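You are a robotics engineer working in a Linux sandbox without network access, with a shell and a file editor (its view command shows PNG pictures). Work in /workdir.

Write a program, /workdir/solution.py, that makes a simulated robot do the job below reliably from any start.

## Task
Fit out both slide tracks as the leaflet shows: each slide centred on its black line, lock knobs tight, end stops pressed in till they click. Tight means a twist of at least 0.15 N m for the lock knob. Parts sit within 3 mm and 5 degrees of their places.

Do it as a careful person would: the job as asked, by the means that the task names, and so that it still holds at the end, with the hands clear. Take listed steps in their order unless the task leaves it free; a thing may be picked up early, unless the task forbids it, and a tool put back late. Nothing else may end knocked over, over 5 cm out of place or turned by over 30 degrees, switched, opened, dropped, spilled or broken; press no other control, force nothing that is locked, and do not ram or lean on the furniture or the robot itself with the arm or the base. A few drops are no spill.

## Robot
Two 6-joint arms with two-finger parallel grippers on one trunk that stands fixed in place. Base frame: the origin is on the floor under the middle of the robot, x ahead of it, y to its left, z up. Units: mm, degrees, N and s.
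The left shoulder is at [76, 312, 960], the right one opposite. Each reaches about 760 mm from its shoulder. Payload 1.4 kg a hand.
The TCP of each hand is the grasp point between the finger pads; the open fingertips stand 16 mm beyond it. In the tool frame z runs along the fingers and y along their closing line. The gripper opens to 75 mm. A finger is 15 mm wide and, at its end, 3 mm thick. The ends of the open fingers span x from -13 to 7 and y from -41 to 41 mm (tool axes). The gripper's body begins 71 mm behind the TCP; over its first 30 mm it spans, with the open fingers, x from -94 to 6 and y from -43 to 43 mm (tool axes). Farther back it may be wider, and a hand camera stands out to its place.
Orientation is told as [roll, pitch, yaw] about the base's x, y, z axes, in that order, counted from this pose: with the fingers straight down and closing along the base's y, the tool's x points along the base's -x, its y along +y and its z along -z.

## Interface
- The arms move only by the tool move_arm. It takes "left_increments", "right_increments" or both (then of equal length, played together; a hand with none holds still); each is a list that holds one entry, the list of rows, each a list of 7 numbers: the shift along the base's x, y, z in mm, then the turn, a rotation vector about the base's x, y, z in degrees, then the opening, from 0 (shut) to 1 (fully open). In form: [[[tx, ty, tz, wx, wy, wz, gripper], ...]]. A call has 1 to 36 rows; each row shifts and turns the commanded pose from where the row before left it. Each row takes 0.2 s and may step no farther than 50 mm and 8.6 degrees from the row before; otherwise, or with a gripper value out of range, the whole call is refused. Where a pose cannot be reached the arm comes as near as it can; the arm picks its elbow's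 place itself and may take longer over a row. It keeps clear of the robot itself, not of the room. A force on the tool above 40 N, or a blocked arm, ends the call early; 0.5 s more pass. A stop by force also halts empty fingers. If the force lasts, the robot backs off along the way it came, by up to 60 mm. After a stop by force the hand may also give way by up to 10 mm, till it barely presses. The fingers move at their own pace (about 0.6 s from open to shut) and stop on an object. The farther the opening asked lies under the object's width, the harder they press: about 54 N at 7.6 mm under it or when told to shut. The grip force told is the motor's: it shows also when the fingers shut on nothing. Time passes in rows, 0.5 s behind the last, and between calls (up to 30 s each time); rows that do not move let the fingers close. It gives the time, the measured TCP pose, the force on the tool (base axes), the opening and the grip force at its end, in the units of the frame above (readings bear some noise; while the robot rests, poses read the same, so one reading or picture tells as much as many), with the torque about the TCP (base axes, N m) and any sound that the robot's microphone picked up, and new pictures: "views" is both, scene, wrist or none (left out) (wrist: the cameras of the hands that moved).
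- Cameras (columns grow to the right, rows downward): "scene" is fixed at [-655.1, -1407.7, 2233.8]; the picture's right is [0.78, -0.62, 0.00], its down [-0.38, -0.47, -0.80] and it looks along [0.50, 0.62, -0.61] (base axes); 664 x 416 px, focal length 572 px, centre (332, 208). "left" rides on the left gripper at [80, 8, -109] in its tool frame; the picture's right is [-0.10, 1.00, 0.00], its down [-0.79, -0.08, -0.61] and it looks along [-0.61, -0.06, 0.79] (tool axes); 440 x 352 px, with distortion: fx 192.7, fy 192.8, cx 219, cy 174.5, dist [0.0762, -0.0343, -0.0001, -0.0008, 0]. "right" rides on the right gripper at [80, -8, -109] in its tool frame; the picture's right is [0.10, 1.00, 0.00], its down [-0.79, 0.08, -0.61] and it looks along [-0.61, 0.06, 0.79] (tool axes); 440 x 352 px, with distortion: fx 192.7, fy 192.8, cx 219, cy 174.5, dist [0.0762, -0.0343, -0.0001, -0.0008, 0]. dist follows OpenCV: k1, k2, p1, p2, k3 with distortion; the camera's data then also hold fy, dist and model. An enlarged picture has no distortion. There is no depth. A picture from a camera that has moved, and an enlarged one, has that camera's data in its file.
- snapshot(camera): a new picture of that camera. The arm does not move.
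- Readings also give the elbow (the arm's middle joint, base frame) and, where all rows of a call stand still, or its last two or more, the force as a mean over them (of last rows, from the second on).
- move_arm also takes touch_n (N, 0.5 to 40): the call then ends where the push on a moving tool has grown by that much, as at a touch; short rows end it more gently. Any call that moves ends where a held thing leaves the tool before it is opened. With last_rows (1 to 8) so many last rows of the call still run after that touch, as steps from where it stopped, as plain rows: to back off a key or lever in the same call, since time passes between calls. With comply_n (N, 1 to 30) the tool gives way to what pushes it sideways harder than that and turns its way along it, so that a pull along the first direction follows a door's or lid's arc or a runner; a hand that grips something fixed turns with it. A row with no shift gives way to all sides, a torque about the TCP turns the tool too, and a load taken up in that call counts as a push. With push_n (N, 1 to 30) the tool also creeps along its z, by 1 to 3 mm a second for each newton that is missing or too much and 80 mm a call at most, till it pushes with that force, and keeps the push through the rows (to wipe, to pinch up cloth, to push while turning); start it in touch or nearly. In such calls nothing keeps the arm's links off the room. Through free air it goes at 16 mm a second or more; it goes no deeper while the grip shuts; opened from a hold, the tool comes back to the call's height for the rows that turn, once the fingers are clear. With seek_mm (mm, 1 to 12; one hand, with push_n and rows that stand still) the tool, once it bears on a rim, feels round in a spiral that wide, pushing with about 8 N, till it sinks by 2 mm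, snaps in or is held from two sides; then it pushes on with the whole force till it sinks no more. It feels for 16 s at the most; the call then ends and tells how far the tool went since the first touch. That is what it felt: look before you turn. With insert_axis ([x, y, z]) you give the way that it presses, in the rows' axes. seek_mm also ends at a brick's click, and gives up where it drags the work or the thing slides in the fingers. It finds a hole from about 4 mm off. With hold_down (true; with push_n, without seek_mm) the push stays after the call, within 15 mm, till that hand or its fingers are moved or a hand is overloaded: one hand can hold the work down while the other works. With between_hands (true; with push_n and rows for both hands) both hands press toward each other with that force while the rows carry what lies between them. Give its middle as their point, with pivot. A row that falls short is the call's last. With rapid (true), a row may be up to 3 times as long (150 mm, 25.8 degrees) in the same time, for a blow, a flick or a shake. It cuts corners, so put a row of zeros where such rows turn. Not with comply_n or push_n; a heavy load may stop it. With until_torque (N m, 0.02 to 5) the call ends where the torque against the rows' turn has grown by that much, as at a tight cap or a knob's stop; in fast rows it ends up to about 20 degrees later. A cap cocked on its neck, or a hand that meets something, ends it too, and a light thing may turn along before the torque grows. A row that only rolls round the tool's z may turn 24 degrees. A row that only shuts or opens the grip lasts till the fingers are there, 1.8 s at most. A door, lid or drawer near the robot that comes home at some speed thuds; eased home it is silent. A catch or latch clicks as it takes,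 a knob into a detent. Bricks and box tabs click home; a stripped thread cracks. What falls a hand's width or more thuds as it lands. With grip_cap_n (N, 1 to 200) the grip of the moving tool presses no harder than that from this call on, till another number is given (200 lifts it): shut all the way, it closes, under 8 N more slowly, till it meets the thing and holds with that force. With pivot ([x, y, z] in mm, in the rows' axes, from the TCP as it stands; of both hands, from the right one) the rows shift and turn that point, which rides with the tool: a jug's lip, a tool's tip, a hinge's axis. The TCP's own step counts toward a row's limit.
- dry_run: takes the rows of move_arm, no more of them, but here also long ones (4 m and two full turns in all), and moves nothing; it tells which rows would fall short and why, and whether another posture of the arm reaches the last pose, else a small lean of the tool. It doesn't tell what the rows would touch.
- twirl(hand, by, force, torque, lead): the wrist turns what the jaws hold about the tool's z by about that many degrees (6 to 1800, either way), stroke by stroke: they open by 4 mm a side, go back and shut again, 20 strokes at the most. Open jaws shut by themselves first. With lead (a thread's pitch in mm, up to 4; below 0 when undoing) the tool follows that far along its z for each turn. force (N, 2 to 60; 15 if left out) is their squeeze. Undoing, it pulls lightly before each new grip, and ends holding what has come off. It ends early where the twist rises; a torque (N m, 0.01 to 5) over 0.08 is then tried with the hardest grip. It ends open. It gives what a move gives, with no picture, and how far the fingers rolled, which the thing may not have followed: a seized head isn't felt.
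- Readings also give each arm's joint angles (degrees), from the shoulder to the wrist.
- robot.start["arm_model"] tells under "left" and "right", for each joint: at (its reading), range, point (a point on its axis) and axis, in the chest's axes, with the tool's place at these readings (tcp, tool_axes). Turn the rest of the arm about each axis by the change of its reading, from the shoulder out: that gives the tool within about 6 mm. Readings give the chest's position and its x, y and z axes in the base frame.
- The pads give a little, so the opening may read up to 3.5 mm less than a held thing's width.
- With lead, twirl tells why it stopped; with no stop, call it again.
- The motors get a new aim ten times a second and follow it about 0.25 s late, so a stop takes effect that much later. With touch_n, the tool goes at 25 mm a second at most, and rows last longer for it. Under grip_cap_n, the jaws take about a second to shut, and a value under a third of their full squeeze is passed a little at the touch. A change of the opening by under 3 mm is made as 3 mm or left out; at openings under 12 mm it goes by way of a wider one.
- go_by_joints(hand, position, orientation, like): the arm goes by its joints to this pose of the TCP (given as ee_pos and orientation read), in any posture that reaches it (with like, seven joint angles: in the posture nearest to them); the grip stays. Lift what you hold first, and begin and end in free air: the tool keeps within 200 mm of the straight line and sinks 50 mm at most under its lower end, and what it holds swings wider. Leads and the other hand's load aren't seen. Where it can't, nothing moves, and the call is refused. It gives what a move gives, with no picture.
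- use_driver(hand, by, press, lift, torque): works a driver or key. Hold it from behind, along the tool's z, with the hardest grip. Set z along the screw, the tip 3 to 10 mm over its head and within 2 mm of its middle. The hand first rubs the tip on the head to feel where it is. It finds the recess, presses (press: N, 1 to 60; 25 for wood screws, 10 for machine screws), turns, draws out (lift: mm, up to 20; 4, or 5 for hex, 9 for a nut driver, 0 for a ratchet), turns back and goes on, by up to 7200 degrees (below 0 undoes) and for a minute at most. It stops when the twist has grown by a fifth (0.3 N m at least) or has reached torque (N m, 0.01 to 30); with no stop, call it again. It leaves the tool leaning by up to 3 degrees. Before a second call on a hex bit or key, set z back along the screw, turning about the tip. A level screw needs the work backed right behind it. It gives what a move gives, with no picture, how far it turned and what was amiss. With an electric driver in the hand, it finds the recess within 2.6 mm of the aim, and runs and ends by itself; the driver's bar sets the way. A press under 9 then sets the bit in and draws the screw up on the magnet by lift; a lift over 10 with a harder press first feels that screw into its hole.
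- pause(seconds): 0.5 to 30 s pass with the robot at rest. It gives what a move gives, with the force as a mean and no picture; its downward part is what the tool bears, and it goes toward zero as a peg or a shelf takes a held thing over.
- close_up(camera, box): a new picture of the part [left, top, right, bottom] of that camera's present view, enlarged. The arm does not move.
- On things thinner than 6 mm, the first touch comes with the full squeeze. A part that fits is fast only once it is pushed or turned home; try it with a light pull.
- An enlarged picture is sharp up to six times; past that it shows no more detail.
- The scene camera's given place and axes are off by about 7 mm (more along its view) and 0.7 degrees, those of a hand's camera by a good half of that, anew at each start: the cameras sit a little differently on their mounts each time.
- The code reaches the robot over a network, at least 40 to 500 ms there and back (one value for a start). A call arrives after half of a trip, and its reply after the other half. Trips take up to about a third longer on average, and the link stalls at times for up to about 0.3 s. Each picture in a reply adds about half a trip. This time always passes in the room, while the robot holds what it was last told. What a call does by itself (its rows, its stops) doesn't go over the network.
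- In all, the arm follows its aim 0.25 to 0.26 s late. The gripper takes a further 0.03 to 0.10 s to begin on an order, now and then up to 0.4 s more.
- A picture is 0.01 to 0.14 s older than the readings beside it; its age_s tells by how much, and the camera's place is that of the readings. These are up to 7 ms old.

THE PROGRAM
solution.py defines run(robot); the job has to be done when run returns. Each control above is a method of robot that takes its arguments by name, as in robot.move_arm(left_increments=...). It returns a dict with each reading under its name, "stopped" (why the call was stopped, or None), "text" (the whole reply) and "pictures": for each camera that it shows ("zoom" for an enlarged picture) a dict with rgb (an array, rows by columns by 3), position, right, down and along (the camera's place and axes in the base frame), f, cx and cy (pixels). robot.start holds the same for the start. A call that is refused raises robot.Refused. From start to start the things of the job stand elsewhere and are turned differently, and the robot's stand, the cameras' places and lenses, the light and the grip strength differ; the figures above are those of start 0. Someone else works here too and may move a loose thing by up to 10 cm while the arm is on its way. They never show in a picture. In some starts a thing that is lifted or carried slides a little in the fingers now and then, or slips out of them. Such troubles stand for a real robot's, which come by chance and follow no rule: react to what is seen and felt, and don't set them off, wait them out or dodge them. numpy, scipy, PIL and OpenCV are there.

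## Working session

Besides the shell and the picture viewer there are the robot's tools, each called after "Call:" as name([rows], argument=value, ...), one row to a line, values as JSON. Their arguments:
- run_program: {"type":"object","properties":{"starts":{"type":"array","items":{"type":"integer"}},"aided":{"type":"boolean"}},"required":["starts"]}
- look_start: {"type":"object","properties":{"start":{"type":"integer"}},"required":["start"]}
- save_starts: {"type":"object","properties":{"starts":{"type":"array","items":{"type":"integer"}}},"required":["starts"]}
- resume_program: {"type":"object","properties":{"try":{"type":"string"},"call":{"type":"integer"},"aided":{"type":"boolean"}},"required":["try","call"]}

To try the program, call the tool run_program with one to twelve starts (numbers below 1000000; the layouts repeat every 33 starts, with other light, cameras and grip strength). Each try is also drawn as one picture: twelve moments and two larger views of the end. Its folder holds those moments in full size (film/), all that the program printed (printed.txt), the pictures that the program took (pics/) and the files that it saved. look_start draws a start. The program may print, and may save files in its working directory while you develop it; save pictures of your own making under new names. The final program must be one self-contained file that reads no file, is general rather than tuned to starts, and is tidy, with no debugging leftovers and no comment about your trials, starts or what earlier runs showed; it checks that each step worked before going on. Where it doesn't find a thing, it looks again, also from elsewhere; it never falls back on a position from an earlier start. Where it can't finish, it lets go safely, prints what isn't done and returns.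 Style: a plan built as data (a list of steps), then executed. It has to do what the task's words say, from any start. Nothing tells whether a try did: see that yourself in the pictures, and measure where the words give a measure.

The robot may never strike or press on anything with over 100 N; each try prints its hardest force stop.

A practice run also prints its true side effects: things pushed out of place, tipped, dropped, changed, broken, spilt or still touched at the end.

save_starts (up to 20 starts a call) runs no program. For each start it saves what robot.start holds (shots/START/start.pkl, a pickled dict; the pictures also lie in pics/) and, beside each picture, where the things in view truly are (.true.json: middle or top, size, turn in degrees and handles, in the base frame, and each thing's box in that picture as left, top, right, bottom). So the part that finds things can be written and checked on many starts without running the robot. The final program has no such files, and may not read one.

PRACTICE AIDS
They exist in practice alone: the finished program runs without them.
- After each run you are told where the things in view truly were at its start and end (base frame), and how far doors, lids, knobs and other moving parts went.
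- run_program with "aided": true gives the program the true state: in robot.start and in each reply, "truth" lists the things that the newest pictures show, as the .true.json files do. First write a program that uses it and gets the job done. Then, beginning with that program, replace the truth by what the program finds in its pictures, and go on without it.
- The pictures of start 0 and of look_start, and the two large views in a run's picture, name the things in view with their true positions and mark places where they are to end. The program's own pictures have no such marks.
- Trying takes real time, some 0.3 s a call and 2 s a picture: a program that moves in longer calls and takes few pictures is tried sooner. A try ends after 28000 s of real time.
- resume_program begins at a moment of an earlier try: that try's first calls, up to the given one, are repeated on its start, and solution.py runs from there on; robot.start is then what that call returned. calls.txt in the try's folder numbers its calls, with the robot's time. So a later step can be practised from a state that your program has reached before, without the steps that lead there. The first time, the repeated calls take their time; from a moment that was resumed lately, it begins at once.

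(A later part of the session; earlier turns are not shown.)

```bash
cd /workdir && sed -n 281,540p src/e_bench.py
```

```text
            fit = self.fit_board([view], max(fits, key=lambda fit: fit.merit).frame, spread(12, 3), True)
            if fit.score > 0.6 and fit.count > 600:
                board = arm.camera @ fit.frame
                self.deck = inv(pose(board[:3, 3], rot(Z * heading(board[:3, 0]))))
                arm.base = self.deck @ SHOULDER[arm.hand]
                self.note(arm, fit)
                return view, fit
        raise Trouble(f"the {arm.hand} hand's camera does not find the board")

    def fit_board(self, views, guess, covariance, search, covers=()):
        """The board's pose in the camera; a search also starts from poses scattered about the guess."""
        if not search:
            starts = [fit_shape(views[:1], BOARD, guess @ pose(Y * shift), covariance, (6, 3), guess, covers).frame
                      for shift in (0, 4, -4)]
            return max((fit_shape(views, BOARD, start, covariance, (5, 3, 2), guess, covers) for start in starts),
                       key=lambda fit: fit.merit)
        steps = self.random.multivariate_normal(np.zeros(6), covariance, 24)
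        starts = [guess] + [nudged(guess, step) for step in steps]
        swings = [views[0].best_swing(BOARD, start, 24, covers) + (start,) for start in starts]
        fits = [fit_shape(views, BOARD, swing @ start, 4 * covariance, (8, 6, 4, 3, 2), guess, covers)
                for swing, _, start in sorted(swings, key=lambda item: -item[1])[:4]]
        return max(fits, key=lambda fit: fit.merit)

    def note(self, arm, fit, bent=False):
        """Takes a fit of the board as the arm's present place, and learns from it unless the arm is bent by a push."""
        if not bent:
            covariance = carried(fit.frame, inv(fit.information + inv(spread(30, 10))))
            arm.sightings.append((arm.joints, inv(fit.frame), covariance))
            arm.learn()
        expected = inv(arm.camera)
        prior = inv(carried(inv(expected), (30 if bent else 2) * POSE_NOISE))
        step = np.linalg.solve(fit.information + prior, fit.information @ offset(expected, fit.frame))
        arm.mend = inv(nudged(pose(), step)) @ arm.mend

    def see_board(self, arm, views, bent=False):
        """Fits the board in pictures just taken and corrects the arm by it. None where it does not show well."""
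        guess, covers = inv(arm.camera), self.covers(arm)
        covariance = carried(arm.camera, 2 * arm.doubt() + 4 * bent * POSE_NOISE)
        fit = self.fit_board(views, guess, 4 * covariance, len(arm.sightings) < 5, covers)
        if fit.score < 0.62:
            fit = max(fit, self.fit_board(views, guess, 9 * covariance, True, covers), key=lambda fit: fit.merit)
        if fit.score < 0.52 or fit.count < 150:
            return None
        self.note(arm, fit, bent)
        return fit

    def calibrate(self, arm):
        """Looks at the board from postures as unlike as possible, which tells the arm's errors."""
        for other in self.arms:
            other.get_in_step()
            if other is not arm and not other.sightings:
                other.drive([mirrored(other, TUCKED)])
        self.give_way_to(arm)
        view, fit = self.find_board(arm)
        seen, visited = [(arm.joints, view, fit)], [arm.joints]
        for _ in range(14):
            lowest, margin = (170, 50) if len(seen) < 3 else (85, 26)
            joints = self.outlooks(arm, lowest, margin)
            shares = self.in_sight(arm, joints, BOARD.points[::12], 470).mean(1)
            joints = joints[shares >= min(0.55, 0.8 * shares.max())]
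            novelty = norm((joints[:, None] - visited) * [1.5, 1, 1, 1, 1, 0.5], axis=2).min(1)
            self.travel(arm, joints[novelty.argmax()], margin=margin - 10)
            view = arm.picture()
            visited.append(arm.joints)
            fit = self.see_board(arm, [view])
            if fit:
                seen.append((arm.joints, view, fit))
                self.see_leaflet(arm, view)
            if len(seen) == 8:
                break
        if len(seen) < 5:
            raise Trouble(f"the {arm.hand} hand's camera sees the board too seldom")
        for index, (joints, view, fit) in enumerate(seen):
            again = self.fit_board([view], inv(arm.frames(joints, arm.errors)[-1] @ arm.mount), spread(5, 1), False)
            if again.merit > fit.merit:
                arm.sightings[index] = (joints, inv(again.frame), arm.sightings[index][2])
        arm.learn()

    def see_leaflet(self, arm, view):
        """Keeps the best fit so far of the leaflet, which stands close behind the board."""
        back = inv(arm.camera)
        if view.shows(apply(back @ pose([226, 0, BENCH]), LEAFLET_FACE.points)).mean() < 0.4:
            return
        guesses = [back @ pose([x, y, BENCH], rot(Z * yaw))
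                   for x, y, yaw in itertools.product((205, 225, 245), range(-60, 61, 15), (-5, 0, 5))]
        for guess in sorted(guesses, key=lambda guess: -view.best_swing(LEAFLET_FACE, guess, 1)[1])[:4]:
            fit = fit_shape([view], LEAFLET_FACE, guess, spread((15, 15, 1), (0.3, 0.3, 4)), (6, 4, 2))
            if fit.score > 0.55 and fit.merit > self.leaflet_merit:
                self.leaflet, self.leaflet_merit = (LEAFLET, arm.camera @ fit.frame), fit.merit

    # Finding the parts.

    def missing(self):
        return [kind for kind in KINDS if sum(part.kind is kind for part in self.parts) < kind.count]

    def seats(self, kind, near, radius):
        """The poses near a place in which a part of this kind can sit on a track or in a boss."""
        if kind is LOCK_KNOB:
            seats = [pose([*apply(car.frame, BOSS)[:2], KNOB_HOME + rise]) for car in self.parts
                     if car.kind is HINGE_CAR and car.fitted for rise in (0, THREAD_LENGTH)]
        elif kind is END_STOP:
            seats = [on_track(side * TRACK_X, end * STOP_Y, z) for end in SIDES for z in (0, 8) for side in SIDES]
        else:
            seats = [on_track(side * TRACK_X, y) for y in range(-180, 110, 16) for side in SIDES]
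        return [seat for seat in seats if norm((seat[:3, 3] - near)[:2]) < radius]

    def heaps(self, kind, eye, place):
        """Poses, turned every way, in which a part rests on whatever there is on the line of sight to a place."""
        terrain, shape = self.terrain(), kind.shape
        spots = place + unit(eye - place) * np.arange(-12, 100, 4)[:, None]
        frames = []
        for rotation in ANY_TURN[::4 if kind is LOCK_KNOB else 1]:
            points = spots[:, None] + (shape.points[::5] - shape.middle) @ rotation.T
            frames.append(pose(spots[(terrain.headroom(points, 0) > -5).argmax()], rotation) @ pose(-shape.middle))
        return frames

    def match(self, arm, view, kind, guesses, reach, without=(), sink=2.0, propped=False):
        """The best fit of a part near these poses, each shifted level by up to reach mm. Its frame is the board's.

        A part that is expected at one pose need show little of its colour, as it may glint or mirror the board.
        """
        camera, shape = arm.camera, kind.shape
        near = apply(guesses[0], shape.middle)
        covers = self.covers(arm, without, near)
        covers += [(thing, inv(camera) @ frame) for thing, frame in self.fixtures()]

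        def shifted(guess, reach, twist=(0, 0, 0)):
            middle = apply(guess, shape.middle)
            guess, ray = pose(middle, rot(twist)) @ pose(-middle) @ guess, middle - camera[:3, 3]
            swing, score = view.best_swing(shape, inv(camera) @ guess, reach * view.f / norm(ray), covers)
            swung = (camera @ swing @ inv(camera))[:3, :3] @ ray
            level = swung * ray[2] / swung[2] if swung[2] < -0.2 * norm(ray) else swung
            return Fit(pose(level - ray) @ guess, score)

        if propped:
            keep, twists, shifts, angles = 16, list(itertools.product((0, -8, 8), repeat=3)), 10, 12
        else:
            keep, twists, shifts = 4, [Z * yaw for yaw in (0, -5, 5, -10, 10)], (8, 8, sink)
            angles = (5, 5, 12) if kind is LOCK_KNOB else (0.5, 0.5, 12)
        starts = sorted((shifted(guess, reach) for guess in guesses), key=lambda start: -start.score)[:keep]
        if len(guesses) > 1 or propped:
            starts = [max((shifted(start.frame, 8, twist) for twist in twists), key=lambda start: start.score)
                      for start in starts]
        best, least_share = Fit(guesses[0]), 0.5 if len(guesses) > 1 else 0.12
        for start in (start.frame for start in starts):
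            fit = fit_shape([view], shape, inv(camera) @ start, spread(shifts, angles, start[:3, :3].T), covers=covers)
            mask = view.silhouette([(shape, fit.frame)]) & ~view.silhouette(view.covers)
            if fit.count > 40 and fit.merit > best.merit and view.colour_share(mask, kind.colour) > least_share:
                best = Fit(camera @ fit.frame, fit.score, fit.count, fit.information)
        return best

    def oddities(self, arm, view):
        """Places on the bench where a picture has edges that nothing known explains, the clearest first."""
        back = inv(arm.camera)
        known = [(shape, back @ frame) for shape, frame in self.placed() + [(FURNITURE, pose()), self.leaflet]]
        explained = view.silhouette(known + view.covers)
        rim = apply(back, BENCH_RIM)
        lines = np.vstack([view.outline(BOARD, back)[1], view.project(rim[view.shows(rim)])]).round().astype(int)
        explained[lines[:, 1], lines[:, 0]] = 1
        explained = cv2.dilate(explained, np.ones((5, 5), np.uint8))
        clear = np.clip((view.slope / view.grain - 3) / 5, 0, 1).astype(np.float32) * (1 - explained)
        axes = [np.arange(low, high, 4.0) for low, high in zip(BENCH_LOW, BENCH_HIGH)]
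        cells = np.stack(np.meshgrid(*axes, [BENCH + 16], indexing="ij"), -1)[:, :, 0]
        seen = apply(back, cells.reshape(-1, 3)).reshape(cells.shape)
        top = cv2.remap(clear, view.project(seen).astype(np.float32), None, cv2.INTER_LINEAR)
        top = cv2.GaussianBlur(top * (norm(seen, axis=2) < 560) * (seen[..., 2] > 30), (0, 0), 3.2)
        peaks = (top == cv2.dilate(top, np.ones((13, 13), np.uint8))) & (top > 0.14)
        return cells[peaks][np.argsort(-top[peaks])]

    def identify(self, arm, wide, place, lie):
        """Takes a close look at a place of a wide picture and enters the missing part that lies there, if any."""
        around = wide.silhouette([(Shape([plain(box(-22, 22, -22, 22, -12, 12))]), inv(arm.camera) @ pose(place))])
        colours = {kind.colour for kind in self.missing() if wide.colour_share(around, kind.colour) > 0.04}
        if not colours:
            return None
        view, fits = arm.close_up(place, 60), {}
        for kind in (kind for kind in KINDS if kind.colour in colours):
            if lie == PROPPED:
                guesses = self.heaps(kind, arm.camera[:3, 3], place)
            else:
                rests = kind.rests(False) + (kind.rests(True) if lie == TUMBLED else [])
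                guesses = [pose([*place[:2], floor_at(place)]) @ turn(2, yaw) @ rest
                           for rest in rests for yaw in range(0, 180 if kind.period == 180 else 360, 15)]
                guesses += self.seats(kind, place, 60) if lie == TUMBLED else []
            fit = self.match(arm, view, kind, guesses, 10 + 0.6 * kind.radius, propped=lie == PROPPED)
            if fit.score > kind.sure_score and fit.count > 80:
                fits[kind] = fit
        kind = max(fits, key=lambda kind: fits[kind].merit, default=None)
        if kind in self.missing():
            part = Part(kind, squared_up(kind, fits[kind].frame), propped=lie == PROPPED)
            if self.stands_apart(arm, view, part):
                self.parts.append(part)
                return part
        return None

    def stands_apart(self, arm, view, part):
        """Whether a newly found part is something other than the things that are known already."""
        back = inv(arm.camera)
        mask = view.silhouette([(part.kind.shape, back @ part.frame)])
        known = view.silhouette([(shape, back @ frame) for shape, frame in self.placed()])
        if FURNITURE.contains(part.middle[None])[0] or not part.propped and (mask & known).sum() > 0.6 * mask.sum():
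            return False
        return all(norm(part.middle - other.middle) > (12 if part.propped else 24) for other in self.parts)

    def forget_absent(self, arm, wide):
        """Forgets the loose parts that should show well in a wide picture but are no longer there."""
        for part in [part for part in self.parts if not part.fitted]:
            kind = part.kind
            corners = apply(inv(arm.camera) @ part.frame, kind.shape.corners)
            if norm(corners, axis=1).max() < 380 and wide.shows(corners, self.covers(arm, [part])).mean() > 0.9:
                view = arm.close_up(part.middle, kind.radius + 18)
                fit = self.match(arm, view, kind, [part.frame], 12, [part], propped=part.propped)
                if fit.score < kind.least_score - 0.05:
                    self.parts.remove(part)

    def scan(self, arm, lie, near=None):
        """Enters the missing parts that a wide picture from here shows whole. Tells which cells it has covered."""
        view = arm.picture()
        self.see_board(arm, [view])
        if lie != AS_LAID:
            self.forget_absent(arm, view)
        places, tried = self.oddities(arm, view), []
        if near is not None and lie == PROPPED:
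            places = np.vstack([[*near[:2], self.terrain().height(near, 10) + 12], places])
        places = places[view.shows_all_round(apply(inv(arm.camera), places), 36)]
        places = [place for place in places if lie != AS_LAID or floor_at(place * 1.1) == BENCH]
        if near is not None:
            places.sort(key=lambda place: norm(place - near))
        for place in places:
            taken = tried + [part.middle for part in self.parts if lie != PROPPED]
            if not self.missing() or len(tried) == (4 if lie == PROPPED else 10):
                break
            if all(norm((place - other)[:2]) > 28 for other in taken) and not self.identify(arm, view, place, lie):
                tried.append(place)
        return view.shows_all_round(apply(inv(arm.camera), BENCH_CELLS), 50)

    def survey(self, arm, lie=AS_LAID, near=None, looks=5):
        """Looks over the arm's side of the bench till nothing is missing, first of all near a place."""
        wanted = 1.0 * (BENCH_CELLS[:, 1] * arm.side > -60)
        if near is not None:
            wanted += 20 * (norm(BENCH_CELLS - near, axis=1) < 140)
        wanted *= self.terrain(self.parts).height(BENCH_CELLS) < 20
        for _ in range(looks):
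            if not self.missing() or wanted.sum() < 3:
                return
            joints = self.outlooks(arm, 130, 20)
            sights = self.in_sight(arm, joints, BENCH_CELLS, 430)
            best = (sights @ wanted).argmax()
            self.take_up(arm, 0)
            self.travel(arm, joints[best])
            wanted *= np.where(self.scan(arm, lie, near), np.where(sights[best], 0.02, 0.5), 1)
```

```bash
cd /workdir && cat src/f_plan.py src/g_hands.py
```

```text
# ---------------------------------------------------------------- choosing the hand, the grip and the stages

JAW_ROOM, STAGE_COST = 14.0, 3.5
REACHES = [(0, JAW_ROOM, 0.0), (-3, 8, 1.5), (-3, 32, 2.5)]


@dataclass
class Carry:
    """One pick and place. Pick and grip are the tool in the part's axes before and after the jaws have shut."""
    arm: Arm
    pick: np.ndarray
    opening: float
    grip: np.ndarray
    width: float
    target: np.ndarray
    final: bool


def swivelled(frame, grips, degrees):
    """The grips turned about the vertical through their pads, on a part with this pose."""
    pads = np.tile(np.eye(4), (len(grips), 1, 1))
    pads[:, :3, 3] = apply(frame @ grips, PAD)
    return inv(frame) @ pads @ turn(2, degrees) @ inv(pads) @ frame @ grips


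def ways_to_pick(part):
    """Variants of all grips as (picks, openings, grips, added costs).

    A knob can be taken at any roll about its axis; a skewed pick may turn the part as the jaws shut. Where room is
    short, the fingers reach less deep and open less wide; a part that lies far askew needs them wide open.
    """
    kind, rolls, skews = part.kind, (0,), (0, -12, 12, -24, 24, -36, 36, -48, 48)
    if kind is LOCK_KNOB:
        rolls, skews = (range(0, 360, 15), (0,)) if abs(part.frame[2, 2]) > 0.9 else ((0, -15, 15, -30, 30), skews)
    for roll, skew, (depth, room, cost) in itertools.product(rolls, skews, REACHES):
        grips = kind.grips @ pose(depth * Z)
        slant = math.radians(abs(skew))
        least = kind.widths / math.cos(slant) + 15 * math.tan(slant)
        cost += abs(skew) / 6 + abs(roll) / 30 * (len(skews) > 1) + 4 * (kind.widths > 13) * (abs(skew) > 30)
        yield (swivelled(part.frame, turn(2, roll) @ grips, skew), np.minimum(least + room, OPEN), grips,
               np.where(least < OPEN - 5, cost, np.inf))


def effort(arm, terrain, frames, grips, gaps, hover=HOVER):
    """For each pose of a part and each grip, the cost of working there from above; infinite where it cannot be done."""
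    costs = np.full((len(frames), len(grips)), np.inf)
    downward = -frames[:, 2, :3] @ grips[:, :3, 2].T
    i, k = np.nonzero(downward > 0.45)
    tools = frames[i] @ grips[k]
    joints = arm.solve(tools)
    cost = arm.strain(joints) + arm.strain(arm.solve(pose(Z * hover) @ tools)) / 3 + 2 * (1 - downward[i, k])
    i, k, joints, cost = (array[np.isfinite(cost)] for array in (i, k, joints, cost))
    if len(cost):
        gaps = np.broadcast_to(gaps, len(grips))[k]
        close, wide = (arm.headroom(terrain, joints, gaps, margin=margin) for margin in (2, 7))
        costs[i, k] = cost + np.interp(close, (-4, -1, 1.5), (6, 0.5, 0), left=np.inf) + 0.8 * (wide < close - 3)
    return costs


def stages(terrain, kind, rests, count, step=20):
    """Poses in which a part can be put down for a while, at free places spread over the bench."""
    spots = np.array([(x, y, floor_at((x, y))) for x in range(-200, 300, 20) for y in range(-470, 430, 20)])
    radius = int(norm((kind.shape.corners - kind.shape.middle)[:, :2], axis=1).max()) + 14
    on_edge = (np.abs(spots[:, :2]) > BOARD_HALF - radius + 8).any(1) & (spots[:, 2] == 0)
    before_track = (spots[:, 2] == 0) & (spots[:, 1] < 0)
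    spots = spots[(terrain.height(spots, radius) <= spots[:, 2]) & ~on_edge & ~before_track]
    chosen = [norm(spots - (-150, 0, 0), axis=1).argmin()]
    while len(chosen) < count:
        distances = norm(spots[:, None] - spots[chosen], axis=2).min(1)
        chosen.append((distances / (1 + norm(spots - (-120, 0, 0), axis=1) / 250)).argmax())
    return np.array([pose(spot) @ turn(2, yaw) @ rest
                     for spot in spots[chosen] for rest in rests for yaw in range(0, 360, step)])


def plan_carry(bench, part, goals):
    """The first carry of the cheapest way to one of the goals, or None if no grip takes the part there.

    Picks like those that have failed cost more.
    """
    kind, terrain, cleared = part.kind, bench.terrain(), bench.terrain([part])

    def table(frames):
        gaps = np.minimum(kind.widths + JAW_ROOM, OPEN)
        return np.hstack([effort(arm, cleared, frames, kind.grips, gaps) + kind.costs / 2 for arm in bench.arms])

    picks, openings, grips, costs = (np.array(column) for column in zip(*ways_to_pick(part)))
    here = np.hstack([effort(arm, terrain, part.frame[None], np.vstack(picks), openings.ravel()).reshape(costs.shape)
                      + costs + kind.costs / 2 for arm in bench.arms])
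    here += np.repeat([0.0 if arm is bench.busy else 0.5 for arm in bench.arms], len(kind.grips))
    for arm, tool in bench.shunned:
        alike = norm((part.frame @ picks - tool)[..., :3, :3], axis=(2, 3)) < 0.4
        here += 3 * np.hstack([alike & (other is arm) for other in bench.arms])
    if not np.isfinite(here).any():
        return None
    targets, onward = goals, table(goals)
    onward[:, ~np.tile(kind.serving, 2)] = np.inf
    if not np.isfinite(onward).any():
        raise Trouble(f"the place for the {kind.name} is out of reach")
    if (here.min(0) + onward.min(0)).min() > STAGE_COST + 1:
        rests = kind.rests(False)[:1]
        if kind is not LOCK_KNOB and part.frame[2, 2] < 0.9:
            frames = stages(cleared, kind, rests + kind.rests(True)[:4], 14, step=30)
        else:
            frames = stages(cleared, kind, rests, 26)
        staged, direct = table(frames), onward
        for _ in range(4):
            rest_of_way = (staged + onward.min(0)).min(1, keepdims=True)
            onward = np.vstack([direct, staged + STAGE_COST + rest_of_way])
        targets = np.concatenate([goals, frames])
    totals = here.min(0) + onward + norm(targets[:, :3, 3] - part.middle, axis=1)[:, None] / 2000
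    target, choice = np.unravel_index(totals.argmin(), totals.shape)
    if not np.isfinite(totals[target, choice]):
        return None
    arm, index = divmod(choice, len(kind.grips))
    way = here[:, choice].argmin(), index
    return Carry(bench.arms[arm], picks[way], openings[way], grips[way], kind.widths[index], targets[target],
                 target < len(goals))


RAKES = np.array([turn(2, swing) @ turn(1, -lean) @ turn(2, roll - swing) @ TOOL_DOWN @ pose(-16 * Z)
                  for swing in range(0, 360, 20) for lean in range(10, 61, 10) for roll in range(0, 360, 30)])
RAKE_LENGTH = 40.0


def plan_rake(bench, part):
    """The best stroke of the shut fingertips that takes a part toward the open bench: (arm, first pose, way) or None.

    The tips go down behind some edge of the part if they can, or else just bear on its top.
    """
    kind, corners = part.kind, apply(part.frame, part.kind.shape.corners)
    terrain, cleared, alone = bench.terrain(), bench.terrain([part]), Terrain([(kind.shape, part.frame)])
    summit = np.array([*part.middle[:2], corners[:, 2].max()])
    homeward = unit([-60 - summit[0], math.copysign(340, summit[1]) - summit[1], 0])
    least, best = np.inf, None
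    for arm, way in itertools.product(bench.arms, ring((0, 0, 0), RAKE_LENGTH, count=16)):
        swept = corners + way * np.linspace(0, 1, 5)[:, None, None]
        ground = cleared.height(swept, 3)
        if unit(way) @ homeward < 0.3 or (ground > np.maximum(swept[..., 2], ground[0]) + 1).any():
            continue
        tools = np.vstack([pose(summit - unit(way) * back) @ RAKES
                           for back in np.arange(-kind.radius, kind.radius + 10, 5)])
        tools = tools[np.isfinite(arm.strain(arm.solve(tools)) + arm.strain(arm.solve(pose(way) @ tools)))]
        if not len(tools):
            continue
        sink = np.minimum(arm.headroom(terrain, arm.solve(tools), 0, margin=2),
                          arm.headroom(cleared, arm.solve(pose(way / 2) @ tools), 0, margin=2) - 2)
        tools[:, 2, 3] -= sink
        over, ahead = (alone.headroom(apply(pose(share * way) @ tools, TIP_POINTS[:10]), 2) for share in (0, 0.25))
        costs = np.max([effort(arm, cleared, pose(share * way)[None], tools, 0, 20)[0] for share in (0, 1)], axis=0)
        on_top = np.where(np.maximum(over, ahead) < 0.5, 8, np.inf)
        costs += np.where(ahead < -3, np.interp(-ahead, (3, 10), (4, 0)), on_top)
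        costs -= 5 * unit(way) @ homeward
        if costs.min() < least:
            least, best = costs.min(), (arm, tools[costs.argmin()], way)
    return best


# ---------------------------------------------------------------- picking up, carrying and putting down

EMPTY = 2.5
COCKS = [0 * X, *ring((0, 0, 0), 10, X, Z, count=4), *ring((0, 0, 0), 25, X, Z, count=8)]


class Replan(Trouble):
    """Things are not as the plan took them to be, but they have been seen anew."""


def way_off_rail(part):
    """The level step that takes a part out from under a rail's head, if it lies that near to one."""
    x, y, _ = part.middle
    away = np.array([x - math.copysign(TRACK_X, x), y - np.clip(y, 9 - TRACK_END, TRACK_END - 9), 0])
    return 9 * unit(away) if 10 < norm(away) < 12 + part.kind.radius else 0 * away


class Hands(Bench):
    def see_all(self, arm, point, bent=False):
        """Corrects the arm by the board, seen wide and enlarged about a point. Gives the enlarged view."""
        views = [arm.picture(), arm.close_up(point, 50)]
        self.see_board(arm, views, bent)
        return views[1]

    @contextmanager
    def look_in_touch(self, arm, point):
        """Like see_all while the fingers bear on the work; the arm's bending counts only within the block."""
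        mend = arm.mend
        try:
            yield self.see_all(arm, point, bent=True)
        finally:
            arm.mend = mend

    def locate(self, arm, part, view=None, reach=10, sink=2.0):
        """Finds a lying part again near where it was."""
        kind, view = part.kind, view or arm.close_up(part.middle, part.kind.radius + 18)
        fit = self.match(arm, view, kind, [part.frame], reach, [part], sink, part.propped)
        if fit.score < kind.sure_score + 0.03:
            guesses = self.seats(kind, part.middle, 45)
            if not part.fitted or kind in (END_STOP, LOCK_KNOB):
                level = pose(part.middle * [1, 1, 0] + Z * floor_at(part.middle))
                guesses += [level @ turn(2, yaw) @ rest for rest in kind.rests(False) for yaw in range(0, 360, 15)]
            other = self.match(arm, view, kind, guesses, 22, [part])
            if other.score > kind.sure_score and other.merit > fit.merit:
                fit = other
        if fit.score < kind.least_score:
            return False
        reverse = kind.period == 180 and fit.frame[:3, 0] @ part.frame[:3, 0] < 0
        part.frame = squared_up(kind, fit.frame) @ turn(2, 180 * reverse)
        return True

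    def lose(self, arm, part):
        """Forgets a part and seeks it again, first from where the hand is."""
        near = part.middle
        self.parts.remove(part)
        self.scan(arm, TUMBLED, near)
        searchers = sorted(self.arms, key=lambda other: other is not arm)
        for searcher, lie in itertools.product(searchers, (TUMBLED, PROPPED)):
            self.survey(searcher, lie, near)
        raise Replan(f"the {part.kind.name} was not where it had been")

    def hover(self, arm, tool, height=HOVER):
        self.travel(arm, arm.solve(pose(Z * height) @ tool))

    def see_load(self, arm, view=None, otherwise=()):
        """Finds how the held part sits in the fingers: as it did, in one of the other ways given, or slipped."""
        kind, back = arm.load.kind, inv(arm.mount)
        view = view or arm.close_up(apply(arm.tool @ arm.held, kind.shape.middle), kind.radius + 14)

        def fitted(held, shift, angle):
            covariance = carried(inv(held) @ pose(PAD), spread((shift, 0.5, shift), (angle / 4, angle, angle / 4)))
            return fit_shape([view], kind.shape, back @ held, covariance)

        fit = max([fitted(arm.held, 2.5, 3)] + [fitted(held, 4, 16) for held in otherwise], key=lambda fit: fit.merit)
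        if fit.score < kind.sure_score + 0.04:
            starts = [pose(PAD) @ turn(1, tilt) @ pose(rotation=rot(cock)) @ pose(shift * X - PAD) @ arm.held
                      for tilt in range(-60, 61, 10) for cock in COCKS for shift in (0, -6, 6)]
            swings = [(*view.best_swing(kind.shape, back @ start, 32), start) for start in starts]
            swings.sort(key=lambda item: -item[1])
            slipped = max((fitted(arm.mount @ swing @ back @ start, 5, 16) for swing, _, start in swings[:6]),
                          key=lambda fit: fit.merit)
            if slipped.score > fit.score + 0.12 and slipped.merit > fit.merit:
                fit = slipped
        if fit.score < kind.least_score - 0.04:
            return False
        arm.held = arm.mount @ fit.frame
        return True

    def pick(self, part, carry):
        """Takes a part and lifts it."""
        arm, before = carry.arm, part.frame
        self.take_up(arm, carry.opening)
        self.shunned.append((arm, before @ carry.pick))
        self.hover(arm, before @ carry.pick)
        if not self.locate(arm, part):
            self.shunned.pop()
            self.lose(arm, part)
        tool = part.frame @ carry.pick
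        change = difference(before @ carry.pick, tool)
        if norm(change[:3]) > 9 or norm(change[3:]) > 9 or not np.isfinite(arm.solve(tool)).all():
            self.shunned.pop()
            raise Replan(f"the {part.kind.name} lies otherwise than it seemed to")
        arm.glide(pose(Z * 22) @ tool)
        arm.settle(tool, 1.3, tries=4)
        arm.grip(0)
        skew = difference(tool, part.frame @ carry.grip)[5]
        if not max(carry.width - 5, EMPTY) < arm.gap < min(carry.width + 6 + abs(skew) / 2, carry.opening - 2):
            arm.grip(carry.opening)
            self.withdraw(arm)
            raise Trouble(f"the fingers did not shut on the {part.kind.name}")
        arm.load, arm.held, arm.width, part.propped = part, inv(carry.grip), carry.width, False
        arm.held[[0, 2], 3] += (apply(inv(arm.tool) @ tool, PAD) - PAD)[[0, 2]]
        if way_off_rail(part).any():
            tool = pose(way_off_rail(part)) @ tool
            arm.glide(pose(Z) @ tool, pace=5, free=False)
        if not self.withdraw(arm) and arm.gap > EMPTY:
            arm.glide(tool, free=False)
            self.let_go(arm, carry.opening)
            raise Trouble(f"the {part.kind.name} does not come up")
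        self.check_load(arm)
        unturned = swivelled(before, np.array([carry.pick] * 2), np.array([0, skew / 2])) if abs(skew) > 5 else []
        self.see_load(arm, otherwise=[inv(grip) for grip in unturned])
        self.shunned.clear()

    def check_load(self, arm):
        """Tells by the jaws' gap whether the load has fallen, or has sunk till they hold it by a narrower place."""
        if arm.gap < EMPTY:
            part, arm.load = arm.load, None
            part.frame = arm.tool @ arm.held
            self.lose(arm, part)
        if arm.gap < arm.width - 5:
            sunk = [inv(arm.tool) @ pose(-Z * depth) @ arm.tool @ arm.held for depth in (28, 0, 7, 14, 21, 35)]
            arm.held, arm.width = sunk[0], arm.gap
            self.see_load(arm, otherwise=sunk)

    def cost_of(self, arm, targets):
        """The effort of putting the load at each of these poses, as it now sits in the fingers."""
        return effort(arm, self.terrain(), targets, inv(arm.held)[None], arm.gap + 6, hover=30)[:, 0]

    def bring_over(self, arm, target):
        """Brings the load over a pose and looks at both. Gives the enlarged view, if the pose is on the board."""
        self.hover(arm, target @ inv(arm.held), 30)
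        self.check_load(arm)
        view = self.see_all(arm, target[:3, 3] + Z * 15) if floor_at(target[:3, 3]) == 0 else None
        self.see_load(arm, view)
        if not np.isfinite(self.cost_of(arm, pose(Z * 3) @ target[None])):
            raise Trouble(f"the {arm.load.kind.name} has slid in the fingers")
        return view

    def let_go(self, arm, opening):
        part, arm.load = arm.load, None
        part.frame = squared_up(part.kind, arm.tool @ arm.held)
        arm.grip(opening)
        self.withdraw(arm)
        return part

    def put_down(self, arm, target, tolerance=3.0):
        """Stands the load at a pose, lets go and looks where it is."""
        on_board = self.bring_over(arm, target)
        tool = target @ inv(arm.held)
        arm.settle(pose(Z * 5) @ tool, (tolerance, tolerance, 2), tries=4)
        arm.glide(pose(-Z) @ tool, pace=4, free=False)
        part = self.let_go(arm, arm.gap + JAW_ROOM)
        if not self.locate(arm, part, self.see_all(arm, part.middle) if on_board else None):
            self.lose(arm, part)

    def set_aside(self, arm):
        """Puts the load down at a near free place: upright if it can, else on a side or just as it is held."""
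        kind = arm.load.kind
        as_held = resting(kind.shape, pose(rotation=(arm.tool @ arm.held)[:3, :3]))
        for rests in (kind.rests(False)[:1], kind.rests(True), [as_held]):
            targets = stages(self.terrain(), kind, rests, 30)
            costs = self.cost_of(arm, targets) + norm(targets[:, :3, 3] - arm.tool[:3, 3], axis=1) / 150
            if np.isfinite(costs.min()):
                return self.put_down(arm, targets[costs.argmin()])
        raise Trouble(f"there is no place for the {kind.name}")

    def lower(self, arm):
        """Lowers the load onto whatever is under it and lets go."""
        load = apply(arm.held, arm.load.kind.shape.corners)
        room = arm.headroom(self.terrain(), arm.joints[None], arm.gap, load)[0]
        path = arm.solve(np.array([pose(-Z * share * room) @ arm.tool for share in np.linspace(0, 1, 6)]))
        arm.drive(path[np.isfinite(path).all(1)], pace=10, free=False)
        self.let_go(arm, arm.gap + JAW_ROOM)

    def cheapest(self, frames, tools, gap, part):
        """The arm, and the one of these poses of the tool on a part, that works best along the part's frames."""
        terrain = self.terrain([part])
        costs = np.array([effort(arm, terrain, np.array(frames), tools, gap, 30).max(0) + 0.7 * (arm is not self.busy)
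                          for arm in self.arms])
        if not np.isfinite(costs.min()):
            raise Trouble(f"the {part.kind.name} is out of reach")
        arm, index = np.unravel_index(costs.argmin(), costs.shape)
        return self.arms[arm], tools[index]

    def rake(self, part):
        """Drags or rolls a part that no grip reaches a little way toward the open bench."""
        stroke = plan_rake(self, part)
        if stroke is None:
            return self.make_room(part)
        (arm, start, way), before = stroke, part.middle
        self.take_up(arm, 0)
        self.hover(arm, start, 30)
        if not self.locate(arm, part):
            self.lose(arm, part)
        if norm(part.middle - before) > 8:
            return
        start = pose((part.middle - before) * [1, 1, 0] - 3.5 * Z) @ start
        arm.settle(pose(Z * 14) @ start, 1.5, 16 * Z, tries=3)
        arm.bear([(pose(share * way) @ start, -1.5 * Z) for share in (0, 0.5, 1)], 16 * Z, pace=3)
        arm.glide(pose(0.9 * way) @ start, free=False)
        self.withdraw(arm)
        part.frame = pose(0.6 * way) @ part.frame
        if not self.locate(arm, part, arm.close_up(part.middle, 70), reach=30):
            self.lose(arm, part)

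    def make_room(self, part):
        """Takes the nearest loose neighbour away from a part that is hemmed in. With none, it seeks the part anew."""
        others = [other for other in self.parts if other is not part and not other.fitted]
        for other in sorted(others, key=lambda other: norm(other.middle - part.middle)):
            if norm(other.middle - part.middle) < 130:
                places = stages(self.terrain(), other.kind, other.kind.rests(False)[:1], 20, step=45)
                carry = plan_carry(self, other, places[norm(places[:, :3, 3] - part.middle, axis=1) > 140])
                if carry:
                    self.pick(other, carry)
                    return self.put_down(carry.arm, carry.target)
        self.lose(self.busy, part)

    def fetch(self, part, target):
        """Picks a part in a grip with which it can be put at the target, by way of stages if need be."""
        goals = target @ turn(2, np.arange(0, 360, part.kind.period))
        for _ in range(8):
            carry = plan_carry(self, part, goals)
            if carry is None:
                self.rake(part)
                continue
            self.pick(part, carry)
            if carry.final:
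                return carry.arm, carry.target
            self.put_down(carry.arm, carry.target)
        raise Trouble(f"the {part.kind.name} does not come to lie so that it can be taken")
```

```bash
cd /workdir && cat src/h_fit.py
```

```text
# ---------------------------------------------------------------- putting the parts on the tracks

CAGE_ROOM, SET_BACK, STUCK, MOST_DIP = 8.0, 16.0, 13.0, 6.0
LOW_LEVEL, CAGE_LEVEL, HIGH_LEVEL = 6.0, 14.5, 17.5
ENTERED = -100.0
ON_PEG, IN_HOLE, ROOF = 8.4, 1.4, 23.2
PRESSES = (21, 27, 32, 36)
TWIST_GRIP, STEP = 35, 15
RUNS_FREE, TIGHT, FIRM = 0.14, 0.26, 0.36


def leaning(lean):
    """The tool with its pads at the origin, closing along y and leaning about y."""
    return turn(1, lean) @ TOOL_DOWN @ pose(-PAD)


def along_track(level):
    """Poses of the tool on a slide or stop that close along the track, the fingers' lowest corner at this level."""
    return np.array([pose(Z * (level + 7 * math.cos(math.radians(lean)) + 6 * abs(math.sin(math.radians(lean)))))
                     @ turn(2, flip) @ leaning(lean) for lean in np.arange(-60, 61, 7.5) for flip in (-90, 90)])


CAGES, PRESSERS = along_track(CAGE_LEVEL), along_track(ROOF + IN_HOLE)
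KNOB_CAGES = pose(BOSS * X) @ along_track(KNOB_HOME - 3)
TWISTS = np.array([pose(Z * 1.5) @ leaning(lean) @ pose(4 * X) for lean in range(-50, 51, 5)])


class Fitter(Hands):
    def prepare(self):
        """Learns both arms' errors and finds the parts."""
        for arm in self.arms:
            if len(arm.sightings) < 5:
                arm.sightings.clear()
                self.calibrate(arm)
                self.survey(arm)
        for arm in self.arms[::-1]:
            self.survey(arm)

    def seated(self, kind, x, y):
        """The part of this kind that sits on the track at x, if any; of the end stops, the one at the end y."""
        return next((part for part in self.parts if part.kind is kind and part.is_on(x)
                     and (kind is not END_STOP or abs(part.frame[1, 3] - y) < 4)), None)

    def loose(self, kind, near):
        """The nearest part of this kind that is still to be fitted."""
        for lie, searcher in [(AS_LAID, None), *itertools.product((TUMBLED, PROPPED), self.arms)]:
            if searcher:
                self.survey(searcher, lie, looks=6)
            parts = [part for part in self.parts if part.kind is kind and not part.fast
                     and (kind is END_STOP or not part.fitted)]
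            if parts:
                return min(parts, key=lambda part: norm(part.middle - near[:3, 3]))
        raise Trouble(f"no {kind.name} is to be seen")

    def look_at(self, arm, part, sink=2.0):
        """Finds a part on the board again, if need be from farther up."""
        if not self.locate(arm, part, self.see_all(arm, part.middle), sink=sink):
            self.withdraw(arm)
            if not self.locate(arm, part, self.see_all(arm, part.middle), 20, sink):
                self.lose(arm, part)

    # Slides.

    def plan_push(self, part, x, y, riders):
        """The arm, its cage and opening, and the end of the first stretch of a slide's cheapest way along the track.

        A car with too little room before or behind it is moved by its knob.
        """
        start, terrain = part.frame[1, 3], self.terrain([part] + riders)
        stations = np.linspace(start, y, int(abs(y - start) / 20) + 2)
        frames = np.array([on_track(x, station) for station in stations])
        options = [(arm, cages, length + CAGE_ROOM, cost) for arm in self.arms
                   for cages, length, cost in [(CAGES, part.kind.length, 0)] + [(KNOB_CAGES, 24.5, 3) for _ in riders]]
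        costs = np.hstack([effort(arm, terrain, frames, cages, opening) + cost
                           for arm, cages, opening, cost in options])
        rest = np.zeros(len(stations))
        for first in range(len(stations) - 2, -1, -1):
            ways = np.maximum.accumulate(costs[first:])[1:] + 2 + rest[first + 1:, None]
            rest[first] = ways.min()
        if not np.isfinite(rest[0]):
            raise Trouble(f"the {part.kind.name} cannot be reached on its track")
        ways += np.repeat([0.0 if option[0] is self.busy else 0.7 for option in options], len(CAGES))
        last, choice = np.unravel_index(ways.argmin(), ways.shape)
        arm, cages, opening, _ = options[choice // len(CAGES)]
        return arm, cages[choice % len(CAGES)], opening, stations[last + 1]

    def shove(self, arm, goal, pace):
        """Takes the tool along the track. A slide that catches is eased and rocked; False if it stays caught."""
        for sway in (0, 4, 7, 10):
            if sway:
                short = difference(arm.tool, goal)[1]
                rocking = [(pose([share * sway, -short, 0]) @ goal, 0.5 * np.sign(short) * Y) for share in (0, 1, -1)]
                arm.bear(rocking, PAD, pace=4)
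            arm.glide(goal, pace=pace, free=False)
            if abs(difference(arm.tool, goal)[1]) < STUCK:
                return True
        return False

    def enter(self, part, x):
        """Pushes a slide onto a track with one finger: low at first, then raised over the track's nose and peg hole.

        The hand is tilted, which keeps the other finger clear above the track.
        """
        half = part.kind.length / 2
        opening = min(2 * half + 28, OPEN)

        def stations():
            behind, meeting, nose = part.frame[1, 3] - half - 6, -TRACK_END - 2 * half, -TRACK_END - 8
            way = [(x, meeting, LOW_LEVEL), (x, nose, LOW_LEVEL), (x, nose + 1, HIGH_LEVEL), (x, ENTERED, HIGH_LEVEL)]
            way = [station for station in way[:-1] if station[1] > behind + 8] + way[-1:]
            return [on_track(*station) for station in [(part.frame[0, 3], behind, way[0][2])] + way]

        arm, pusher = self.cheapest(stations(), turn(1, 12) @ pose(-X * opening / 2) @ along_track(0), opening, part)
        self.take_up(arm, opening)
        self.hover(arm, stations()[0] @ pusher, 40)
        self.look_at(arm, part)
        if not (part.is_on(x) or part.faces(x)):
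            raise Replan(f"the {part.kind.name} is not in line with its track")
        first, *onward = stations()
        arm.glide(pose(Z * 16) @ first @ pusher)
        arm.settle(first @ pusher, (1.5, 2.5, 2), tries=4)
        going = all(self.shove(arm, station @ pusher, 6) for station in onward)
        reached = (arm.tool @ inv(pusher))[1, 3]
        part.frame = on_track(x, reached + half - 5 * (not going))
        arm.glide(on_track(x, reached - (3 if going else 9), HIGH_LEVEL) @ pusher, free=False)
        self.withdraw(arm)
        self.look_at(arm, part)
        return going

    def push(self, part, x, y, riders=()):
        """Moves a slide along a track toward y between loosely open jaws, as far as one arm does well.

        An arm that rises on its way, so that a finger might pass over the slide, aims that much lower from then on.
        """
        arm, cage, opening, end = self.plan_push(part, x, y, list(riders))

        def shove_to(station, pace):
            goal = on_track(x, station) @ cage
            going = self.shove(arm, pose(-Z * arm.dip) @ goal, pace)
            arm.dip = np.clip(arm.dip + 0.7 * (arm.tool[2, 3] - goal[2, 3]), 0, MOST_DIP)
            return going

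        def cage_middle():
            return apply(arm.tool, PAD)[1] + apply(cage, PAD)[0]

        self.take_up(arm, opening)
        self.hover(arm, on_track(x, part.frame[1, 3]) @ cage, 52 if riders else 36)
        self.look_at(arm, part)
        if not part.is_on(x):
            raise Replan(f"the {part.kind.name} is not on its track")
        at = part.frame[1, 3]
        arm.glide(pose(Z * 14) @ on_track(x, at) @ cage)
        arm.settle(on_track(x, at) @ cage, (2, 2, 1.2), tries=4)
        lead = math.copysign(CAGE_ROOM / 2 - 0.8, end - at)
        going = all(shove_to(station + lead, 15) for station in np.linspace(at, end, int(abs(end - at) / 70) + 2)[1:])
        for _ in range(7):
            part.frame = on_track(x, cage_middle() - math.copysign(CAGE_ROOM / 2, lead))
            with self.look_in_touch(arm, part.middle) as view:
                seen = self.locate(arm, part, view)
                caged = abs(cage_middle() - part.frame[1, 3]) < CAGE_ROOM
            miss, moved, at = end - part.frame[1, 3], abs(part.frame[1, 3] - at) > 0.5, part.frame[1, 3]
            if not (seen and caged and going and end == y and 0.7 < abs(miss) < STUCK):
                break
            more = 0.9 * miss if moved else math.copysign(max(abs(miss), 2), miss)
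            lead = lead + more if miss * lead > 0 else math.copysign(CAGE_ROOM / 2, miss)
            going = shove_to(end + lead, 3)
        if caged:
            arm.glide(on_track(x, part.frame[1, 3]) @ cage, free=False)
        for rider in riders:
            rider.frame[:2, 3] = apply(part.frame, BOSS)[:2]
        self.withdraw(arm, 60 if riders else HOVER)
        self.look_at(arm, part)
        return going

    def centre(self, part, x, y, riders=(), tolerance=1.3):
        """Brings a slide to its line. After a push that was too weak to move it, the next one aims beyond the line."""
        aim = y
        for tries in range(8):
            at = part.frame[1, 3]
            if abs(at - y) < tolerance + 0.15 * max(tries - 3, 0):
                return
            outside = at - part.kind.length / 2 < ENTERED - 15
            if not (self.enter(part, x) if outside else self.push(part, x, aim, riders)):
                raise Trouble(f"the {part.kind.name} is caught on its way")
            aim = aim + np.clip(y - at, -2, 2) if abs(part.frame[1, 3] - at) < 0.8 else y
        raise Trouble(f"the {part.kind.name} does not come to rest on its line")

    def fit_slide(self, kind, x, y):
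        start = on_track(x, -TRACK_END - SET_BACK - kind.length / 2)
        part = self.seated(kind, x, y) or self.loose(kind, start)
        if not (part.is_on(x) or part.faces(x)):
            self.put_down(*self.fetch(part, start), tolerance=1.2)
            if not part.faces(x):
                raise Replan(f"the {kind.name} does not stand in line with its track")
        self.centre(part, x, y)

    # End stops.

    def straddle(self, arm, target):
        """Sets the held stop astride the rail: tilted, one leg feels for the rail's side, then the other drops."""
        def placed(side, aside, level, tilt, yaw=0):
            shift = target[:3, 3] * [1, 1, 0] + [side * aside, 0, level]
            return pose(shift) @ turn(2, yaw) @ turn(1, side * tilt) @ pose(rotation=target[:3, :3])

        side = SIDES[self.cost_of(arm, np.array([placed(side, 5, 12, 10) for side in SIDES])).argmin()]
        down, inward = -1.5 * Z, -2.5 * side * X
        steps = [(placed(side, 5, 8, 10), down)]
        steps += [(placed(side, -3, 7, 10, yaw), down + inward) for yaw in (0, 3, -3, 3, -3, 0)]
        steps += [(placed(side, -2, 6, 0), down + inward / 2), (placed(side, 0, 6, 0), down)]
        for _ in range(3):
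            back, peg = inv(arm.held), apply(arm.held, Z * 4)
            arm.glide(placed(side, 5, 20, 10) @ back)
            arm.settle(placed(side, 5, 18, 10) @ back, 1.5, peg, tries=3)
            arm.bear([(frame @ back, force) for frame, force in steps], peg, pace=6)
            with self.look_in_touch(arm, target[:3, 3] + 12 * Z) as view:
                self.check_load(arm)
                self.see_load(arm, view)
                seen = arm.tool @ arm.held
            if seen[2, 3] < ON_PEG + 2.4 and abs(seen[0, 3] - target[0, 3]) < 5 and seen[2, 2] > 0.99:
                return
            self.withdraw(arm, 16)
        raise Trouble("the end stop does not go astride the rail")

    def find_hole(self, arm, target):
        """Loosens the jaws and slides the stop to and fro on the rail till its peg drops into the hole."""
        part, tool, width = arm.load, pose(Z * (ON_PEG - target[2, 3])) @ target @ inv(arm.held), END_STOP.length
        arm.glide(tool, free=False)
        arm.load, part.frame, shift = None, pose(-3 * Z) @ target, 0.0
        arm.grip(width + 1.2)
        for reach in (0, 3.5, 5, 7):
            if reach:
                way = np.array([pose(Y * (shift + share * reach)) @ tool for share in (-0.5, -1, 0, 0.5, 1, 0)])
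                arm.drive(arm.solve(way), pace=1.5, free=False)
            with self.look_in_touch(arm, part.middle) as view:
                if not self.locate(arm, part, view, sink=5):
                    break
            if not ((ON_PEG + IN_HOLE) / 2 <= part.frame[2, 3] <= ON_PEG + 3 and part.in_line(target[0, 3])):
                break
            shift += float(np.clip(target[1, 3] - part.frame[1, 3], -4, 4))
        arm.grip(width + 10)
        self.withdraw(arm, 30)
        self.look_at(arm, part, sink=5)

    def press(self, part, x, y):
        """Presses a stop home with the shut fingertips, harder each time till it clicks."""
        arm, presser = self.cheapest([on_track(x, y)], PRESSERS, 0, part)
        self.take_up(arm, 0)
        tool = on_track(x, y) @ presser
        tip = np.array([-6 * np.clip(10 * tool[2, 0], -1, 1), 0, 16])
        tool = pose([x, y, ROOF + IN_HOLE] - apply(tool, tip)) @ tool
        self.hover(arm, tool, 20)
        self.look_at(arm, part, sink=5)
        if not part.is_on(x):
            raise Replan("the end stop is not in its hole")
        arm.heard = ""
        for force in PRESSES:
            arm.settle(pose(Z * 6) @ tool, 1.5, tip, tries=4)
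            arm.bear([(tool, -2 * Z)], tip, pace=4)
            pushes = -Z * force * np.array([0.9, 0.95, 0.98, 1, 0.98, 0])[:, None]
            arm.bear([(pose(push / 2) @ tool, push) for push in pushes], tip, pace=40)
            part.fast = "snap" in arm.heard or "click" in arm.heard
            if part.fast:
                break
        self.withdraw(arm)
        if not part.fast:
            raise Trouble("the end stop does not click")
        part.frame = on_track(x, y)

    def fit_stop(self, x, y):
        if not self.seated(END_STOP, x, y):
            above = on_track(x, y, ON_PEG - 1)
            arm, target = self.fetch(self.loose(END_STOP, above), above)
            self.bring_over(arm, target)
            self.straddle(arm, target)
            self.find_hole(arm, target)
        part = self.seated(END_STOP, x, y)
        if not part:
            raise Replan("the end stop's peg has not found its hole")
        self.press(part, x, y)

    # Lock knobs.

    def insert(self, knob, car):
        """Stands a knob in a car's boss. Where the pin misses the hole, it tries again in ever wider circles."""
        arm, target = self.fetch(knob, car.frame @ pose(BOSS - PIN_TIP))
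        self.bring_over(arm, target)

        def placed(shift):
            return pose(apply(car.frame, BOSS) - PIN_TIP + shift, target[:3, :3]) @ inv(arm.held)

        for radius in (0, 2, 3, 4, 3, 5):
            arm.settle(placed(Z * 6), 2, apply(arm.held, PIN_TIP), tries=2)
            view = self.see_all(arm, apply(car.frame, BOSS + Z * 10))
            self.check_load(arm)
            self.see_load(arm, view)
            self.locate(arm, car, view, reach=5)
            tip = apply(arm.held, PIN_TIP)
            arm.settle(placed(Z * 3), (1, 1, 2), tip, tries=4)
            circle = [(placed(shift), -Z) for shift in ring(-4 * Z, radius, count=8)[[*range(8), 0]] if radius]
            arm.bear([(placed(-3 * Z), 0 * Z)] + circle + [(placed(-8 * Z), -1.5 * Z)], tip, pace=3)
            with self.look_in_touch(arm, apply(car.frame, BOSS + Z * 10)) as view:
                seen = self.see_load(arm, view)
                miss = apply(arm.tool @ arm.held, PIN_TIP) - apply(car.frame, BOSS)
            if norm(miss[:2]) < 5.5 and abs(miss[2] + PIN_FREE) < PIN_FREE / 2:
                arm.glide(pose(Z) @ arm.tool, free=False)
                self.let_go(arm, arm.gap + JAW_ROOM)
                knob.frame = pose(apply(car.frame, BOSS) - PIN_TIP - PIN_FREE * Z)
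                return self.look_at(arm, knob, sink=4)
            self.withdraw(arm, 16 - min(miss[2], 0))
            if not seen:
                break
        raise Trouble("the lock knob's pin does not find the boss")

    def plan_twist(self, knob):
        """The arm and its tool's poses, in the knob's place, along the best clockwise stroke."""
        frames, terrain = knob.frame @ turn(2, -np.arange(0, 360, STEP)), self.terrain([knob])
        costs = np.hstack([effort(arm, terrain, frames, TWISTS, 40, hover=8) + 0.5 * (arm is not self.busy)
                           for arm in self.arms])
        spans = np.arange(1, 11)
        totals = np.maximum.accumulate([np.maximum(costs, np.roll(costs, -span, axis=0)) for span in spans])
        totals += 20 / spans[:, None, None]
        if not np.isfinite(totals.min()):
            raise Trouble("the lock knob cannot be reached in its boss")
        span, first, choice = np.unravel_index(totals.argmin(), totals.shape)
        stroke = turn(2, -STEP * np.arange(first, first + span + 2)) @ TWISTS[choice % len(TWISTS)]
        return self.arms[choice // len(TWISTS)], stroke

    def twist(self, knob, car, strokes):
        """Turns a knob by so many strokes (below 0: undoing), or till it is tight."""
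        knob.frame = pose(knob.frame[:3, 3])
        arm, stroke = self.plan_twist(knob)
        stroke, middle, opening = stroke[::np.sign(strokes)], len(stroke) // 2, 40
        self.take_up(arm, opening)
        tool = knob.frame @ stroke[middle]
        self.travel(arm, self.lifted(arm, arm.solve(tool), tool[2, 3] + 30)[0])
        self.look_at_knob(arm, knob, car)
        arm.glide(knob.frame @ stroke[middle])
        knob.fast, back = False, stroke[middle::-1]
        for _ in range(abs(strokes)):
            arm.drive(arm.solve(knob.frame @ back), pace=25)
            if norm(apply(arm.tool, PAD) - apply(knob.frame @ stroke[0], PAD)) > 3:
                arm.settle(knob.frame @ stroke[0], 2.0, tries=3)
            arm.grip(0, grip_cap_n=TWIST_GRIP)
            if arm.gap < 20:
                raise Trouble("the fingers did not shut on the lock knob")
            if strokes < 0:
                arm.drive(arm.solve(knob.frame @ stroke[1:]), 15.5, False)
            elif not arm.drive(arm.solve(knob.frame @ stroke[1:]), 15.5, False, until_torque=0.2) or arm.torque > TIGHT:
                knob.fast = self.tighten(arm)
            slid_off = arm.gap < 20
            arm.grip(opening, grip_cap_n=200)
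            if knob.fast or slid_off:
                break
            knob.turns += np.sign(strokes) * STEP * (len(stroke) - 1) / 360
            back = stroke[np.argmin([norm(rotvec(inv(step) @ arm.tool)) for step in stroke])::-1]
        self.withdraw(arm, 30)
        self.look_at_knob(arm, knob, car)

    def look_at_knob(self, arm, knob, car):
        """Finds a car again and the height of the knob in its boss."""
        view = self.see_all(arm, apply(car.frame, BOSS))
        if not self.locate(arm, car, view):
            self.look_at(arm, car)
            view = arm.close_up(knob.middle, 50)
        over_boss = apply(on_track(TRACK_X * np.sign(car.frame[0, 3]), car.frame[1, 3]), BOSS)[:2]
        knob.frame[:2, 3] = over_boss
        if not self.locate(arm, knob, view, sink=4):
            self.look_at(arm, knob, sink=4)
        if not knob.fitted:
            raise Replan("the lock knob does not stand in its boss")
        knob.frame = pose([*over_boss, np.clip(knob.frame[2, 3], KNOB_HOME, KNOB_HOME + THREAD_LENGTH)])

    def tighten(self, arm):
        """Twists the gripped knob firmly; True if it holds against that. Where the fingers slide, they grip harder."""
        for _ in range(3):
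            pad = pose(apply(arm.tool, PAD))
            goal = arm.solve(pad @ turn(2, -3) @ inv(pad) @ arm.tool)
            arm.drive([goal], 15, False, [arm.wind_up(arm.joints, 0 * Z, PAD, -TIGHT * Z)], hold=3)
            if arm.gap < 20 or arm.torque < RUNS_FREE:
                return False
            if arm.torque > FIRM:
                return True
            arm.grip(0, grip_cap_n=200)
        return arm.torque > TIGHT

    def fit_knob(self, x):
        """Screws a knob in. Turning drags the car, so the car is centred again before the knob locks it."""
        car = self.seated(HINGE_CAR, x, 0)
        if not car:
            raise Trouble("the hinge car is not on its track")
        if not self.seated(LOCK_KNOB, x, 0):
            self.insert(self.loose(LOCK_KNOB, car.frame), car)
        knob = self.seated(LOCK_KNOB, x, 0)
        if not knob:
            raise Replan("the lock knob does not stand in its boss")
        tolerance = 1.2
        for _ in range(14):
            deep = knob.turns > 0.6 * THREAD_TURNS or knob.frame[2, 3] < KNOB_HOME + THREAD_LENGTH / 2
            if knob.fast and deep and abs(car.frame[1, 3]) < tolerance:
                return
            if knob.fast:
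                self.twist(knob, car, -1)
                tolerance += 0.12
            self.centre(car, x, 0, [knob], 1.1 if deep else 5)
            self.twist(knob, car, 4)
        raise Trouble("the lock knob does not lock its car on the line")

    # Mending and ending.

    def recover(self, last_resort):
        """Frees the working hand after trouble: a load is put down, fingers round a part are opened and raised."""
        arm = self.busy
        if arm is None or not arm.sightings:
            return
        if arm.load:
            self.check_load(arm)
            if last_resort:
                return self.lower(arm)
            self.withdraw(arm)
            return self.set_aside(arm)
        gripping = arm.gap > max(arm.opening + 1, EMPTY)
        arm.grip(arm.gap + 8 if gripping else arm.opening, grip_cap_n=200)
        if arm.tool[2, 3] < 90:
            self.withdraw(arm)

    def check_slides(self):
        """Looks at the slides that no knob holds once more, and puts them back on their lines if they have moved."""
        for kind, x, y in [step.arguments for step in PLAN if step.action is Fitter.fit_slide]:
            part = self.seated(kind, x, y)
            if not part:
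                raise Trouble(f"a {kind.name} is not on its track")
            if kind is not HINGE_CAR:
                arm, cage = self.cheapest([on_track(x, y)], CAGES, kind.length + CAGE_ROOM, part)
                self.take_up(arm, kind.length + CAGE_ROOM)
                self.hover(arm, on_track(x, y) @ cage)
                self.look_at(arm, part)
                if abs(part.frame[1, 3] - y) > 1.8:
                    self.centre(part, x, y)

    def park(self):
        if self.busy and self.busy.sightings:
            self.give_way_to(None)
```

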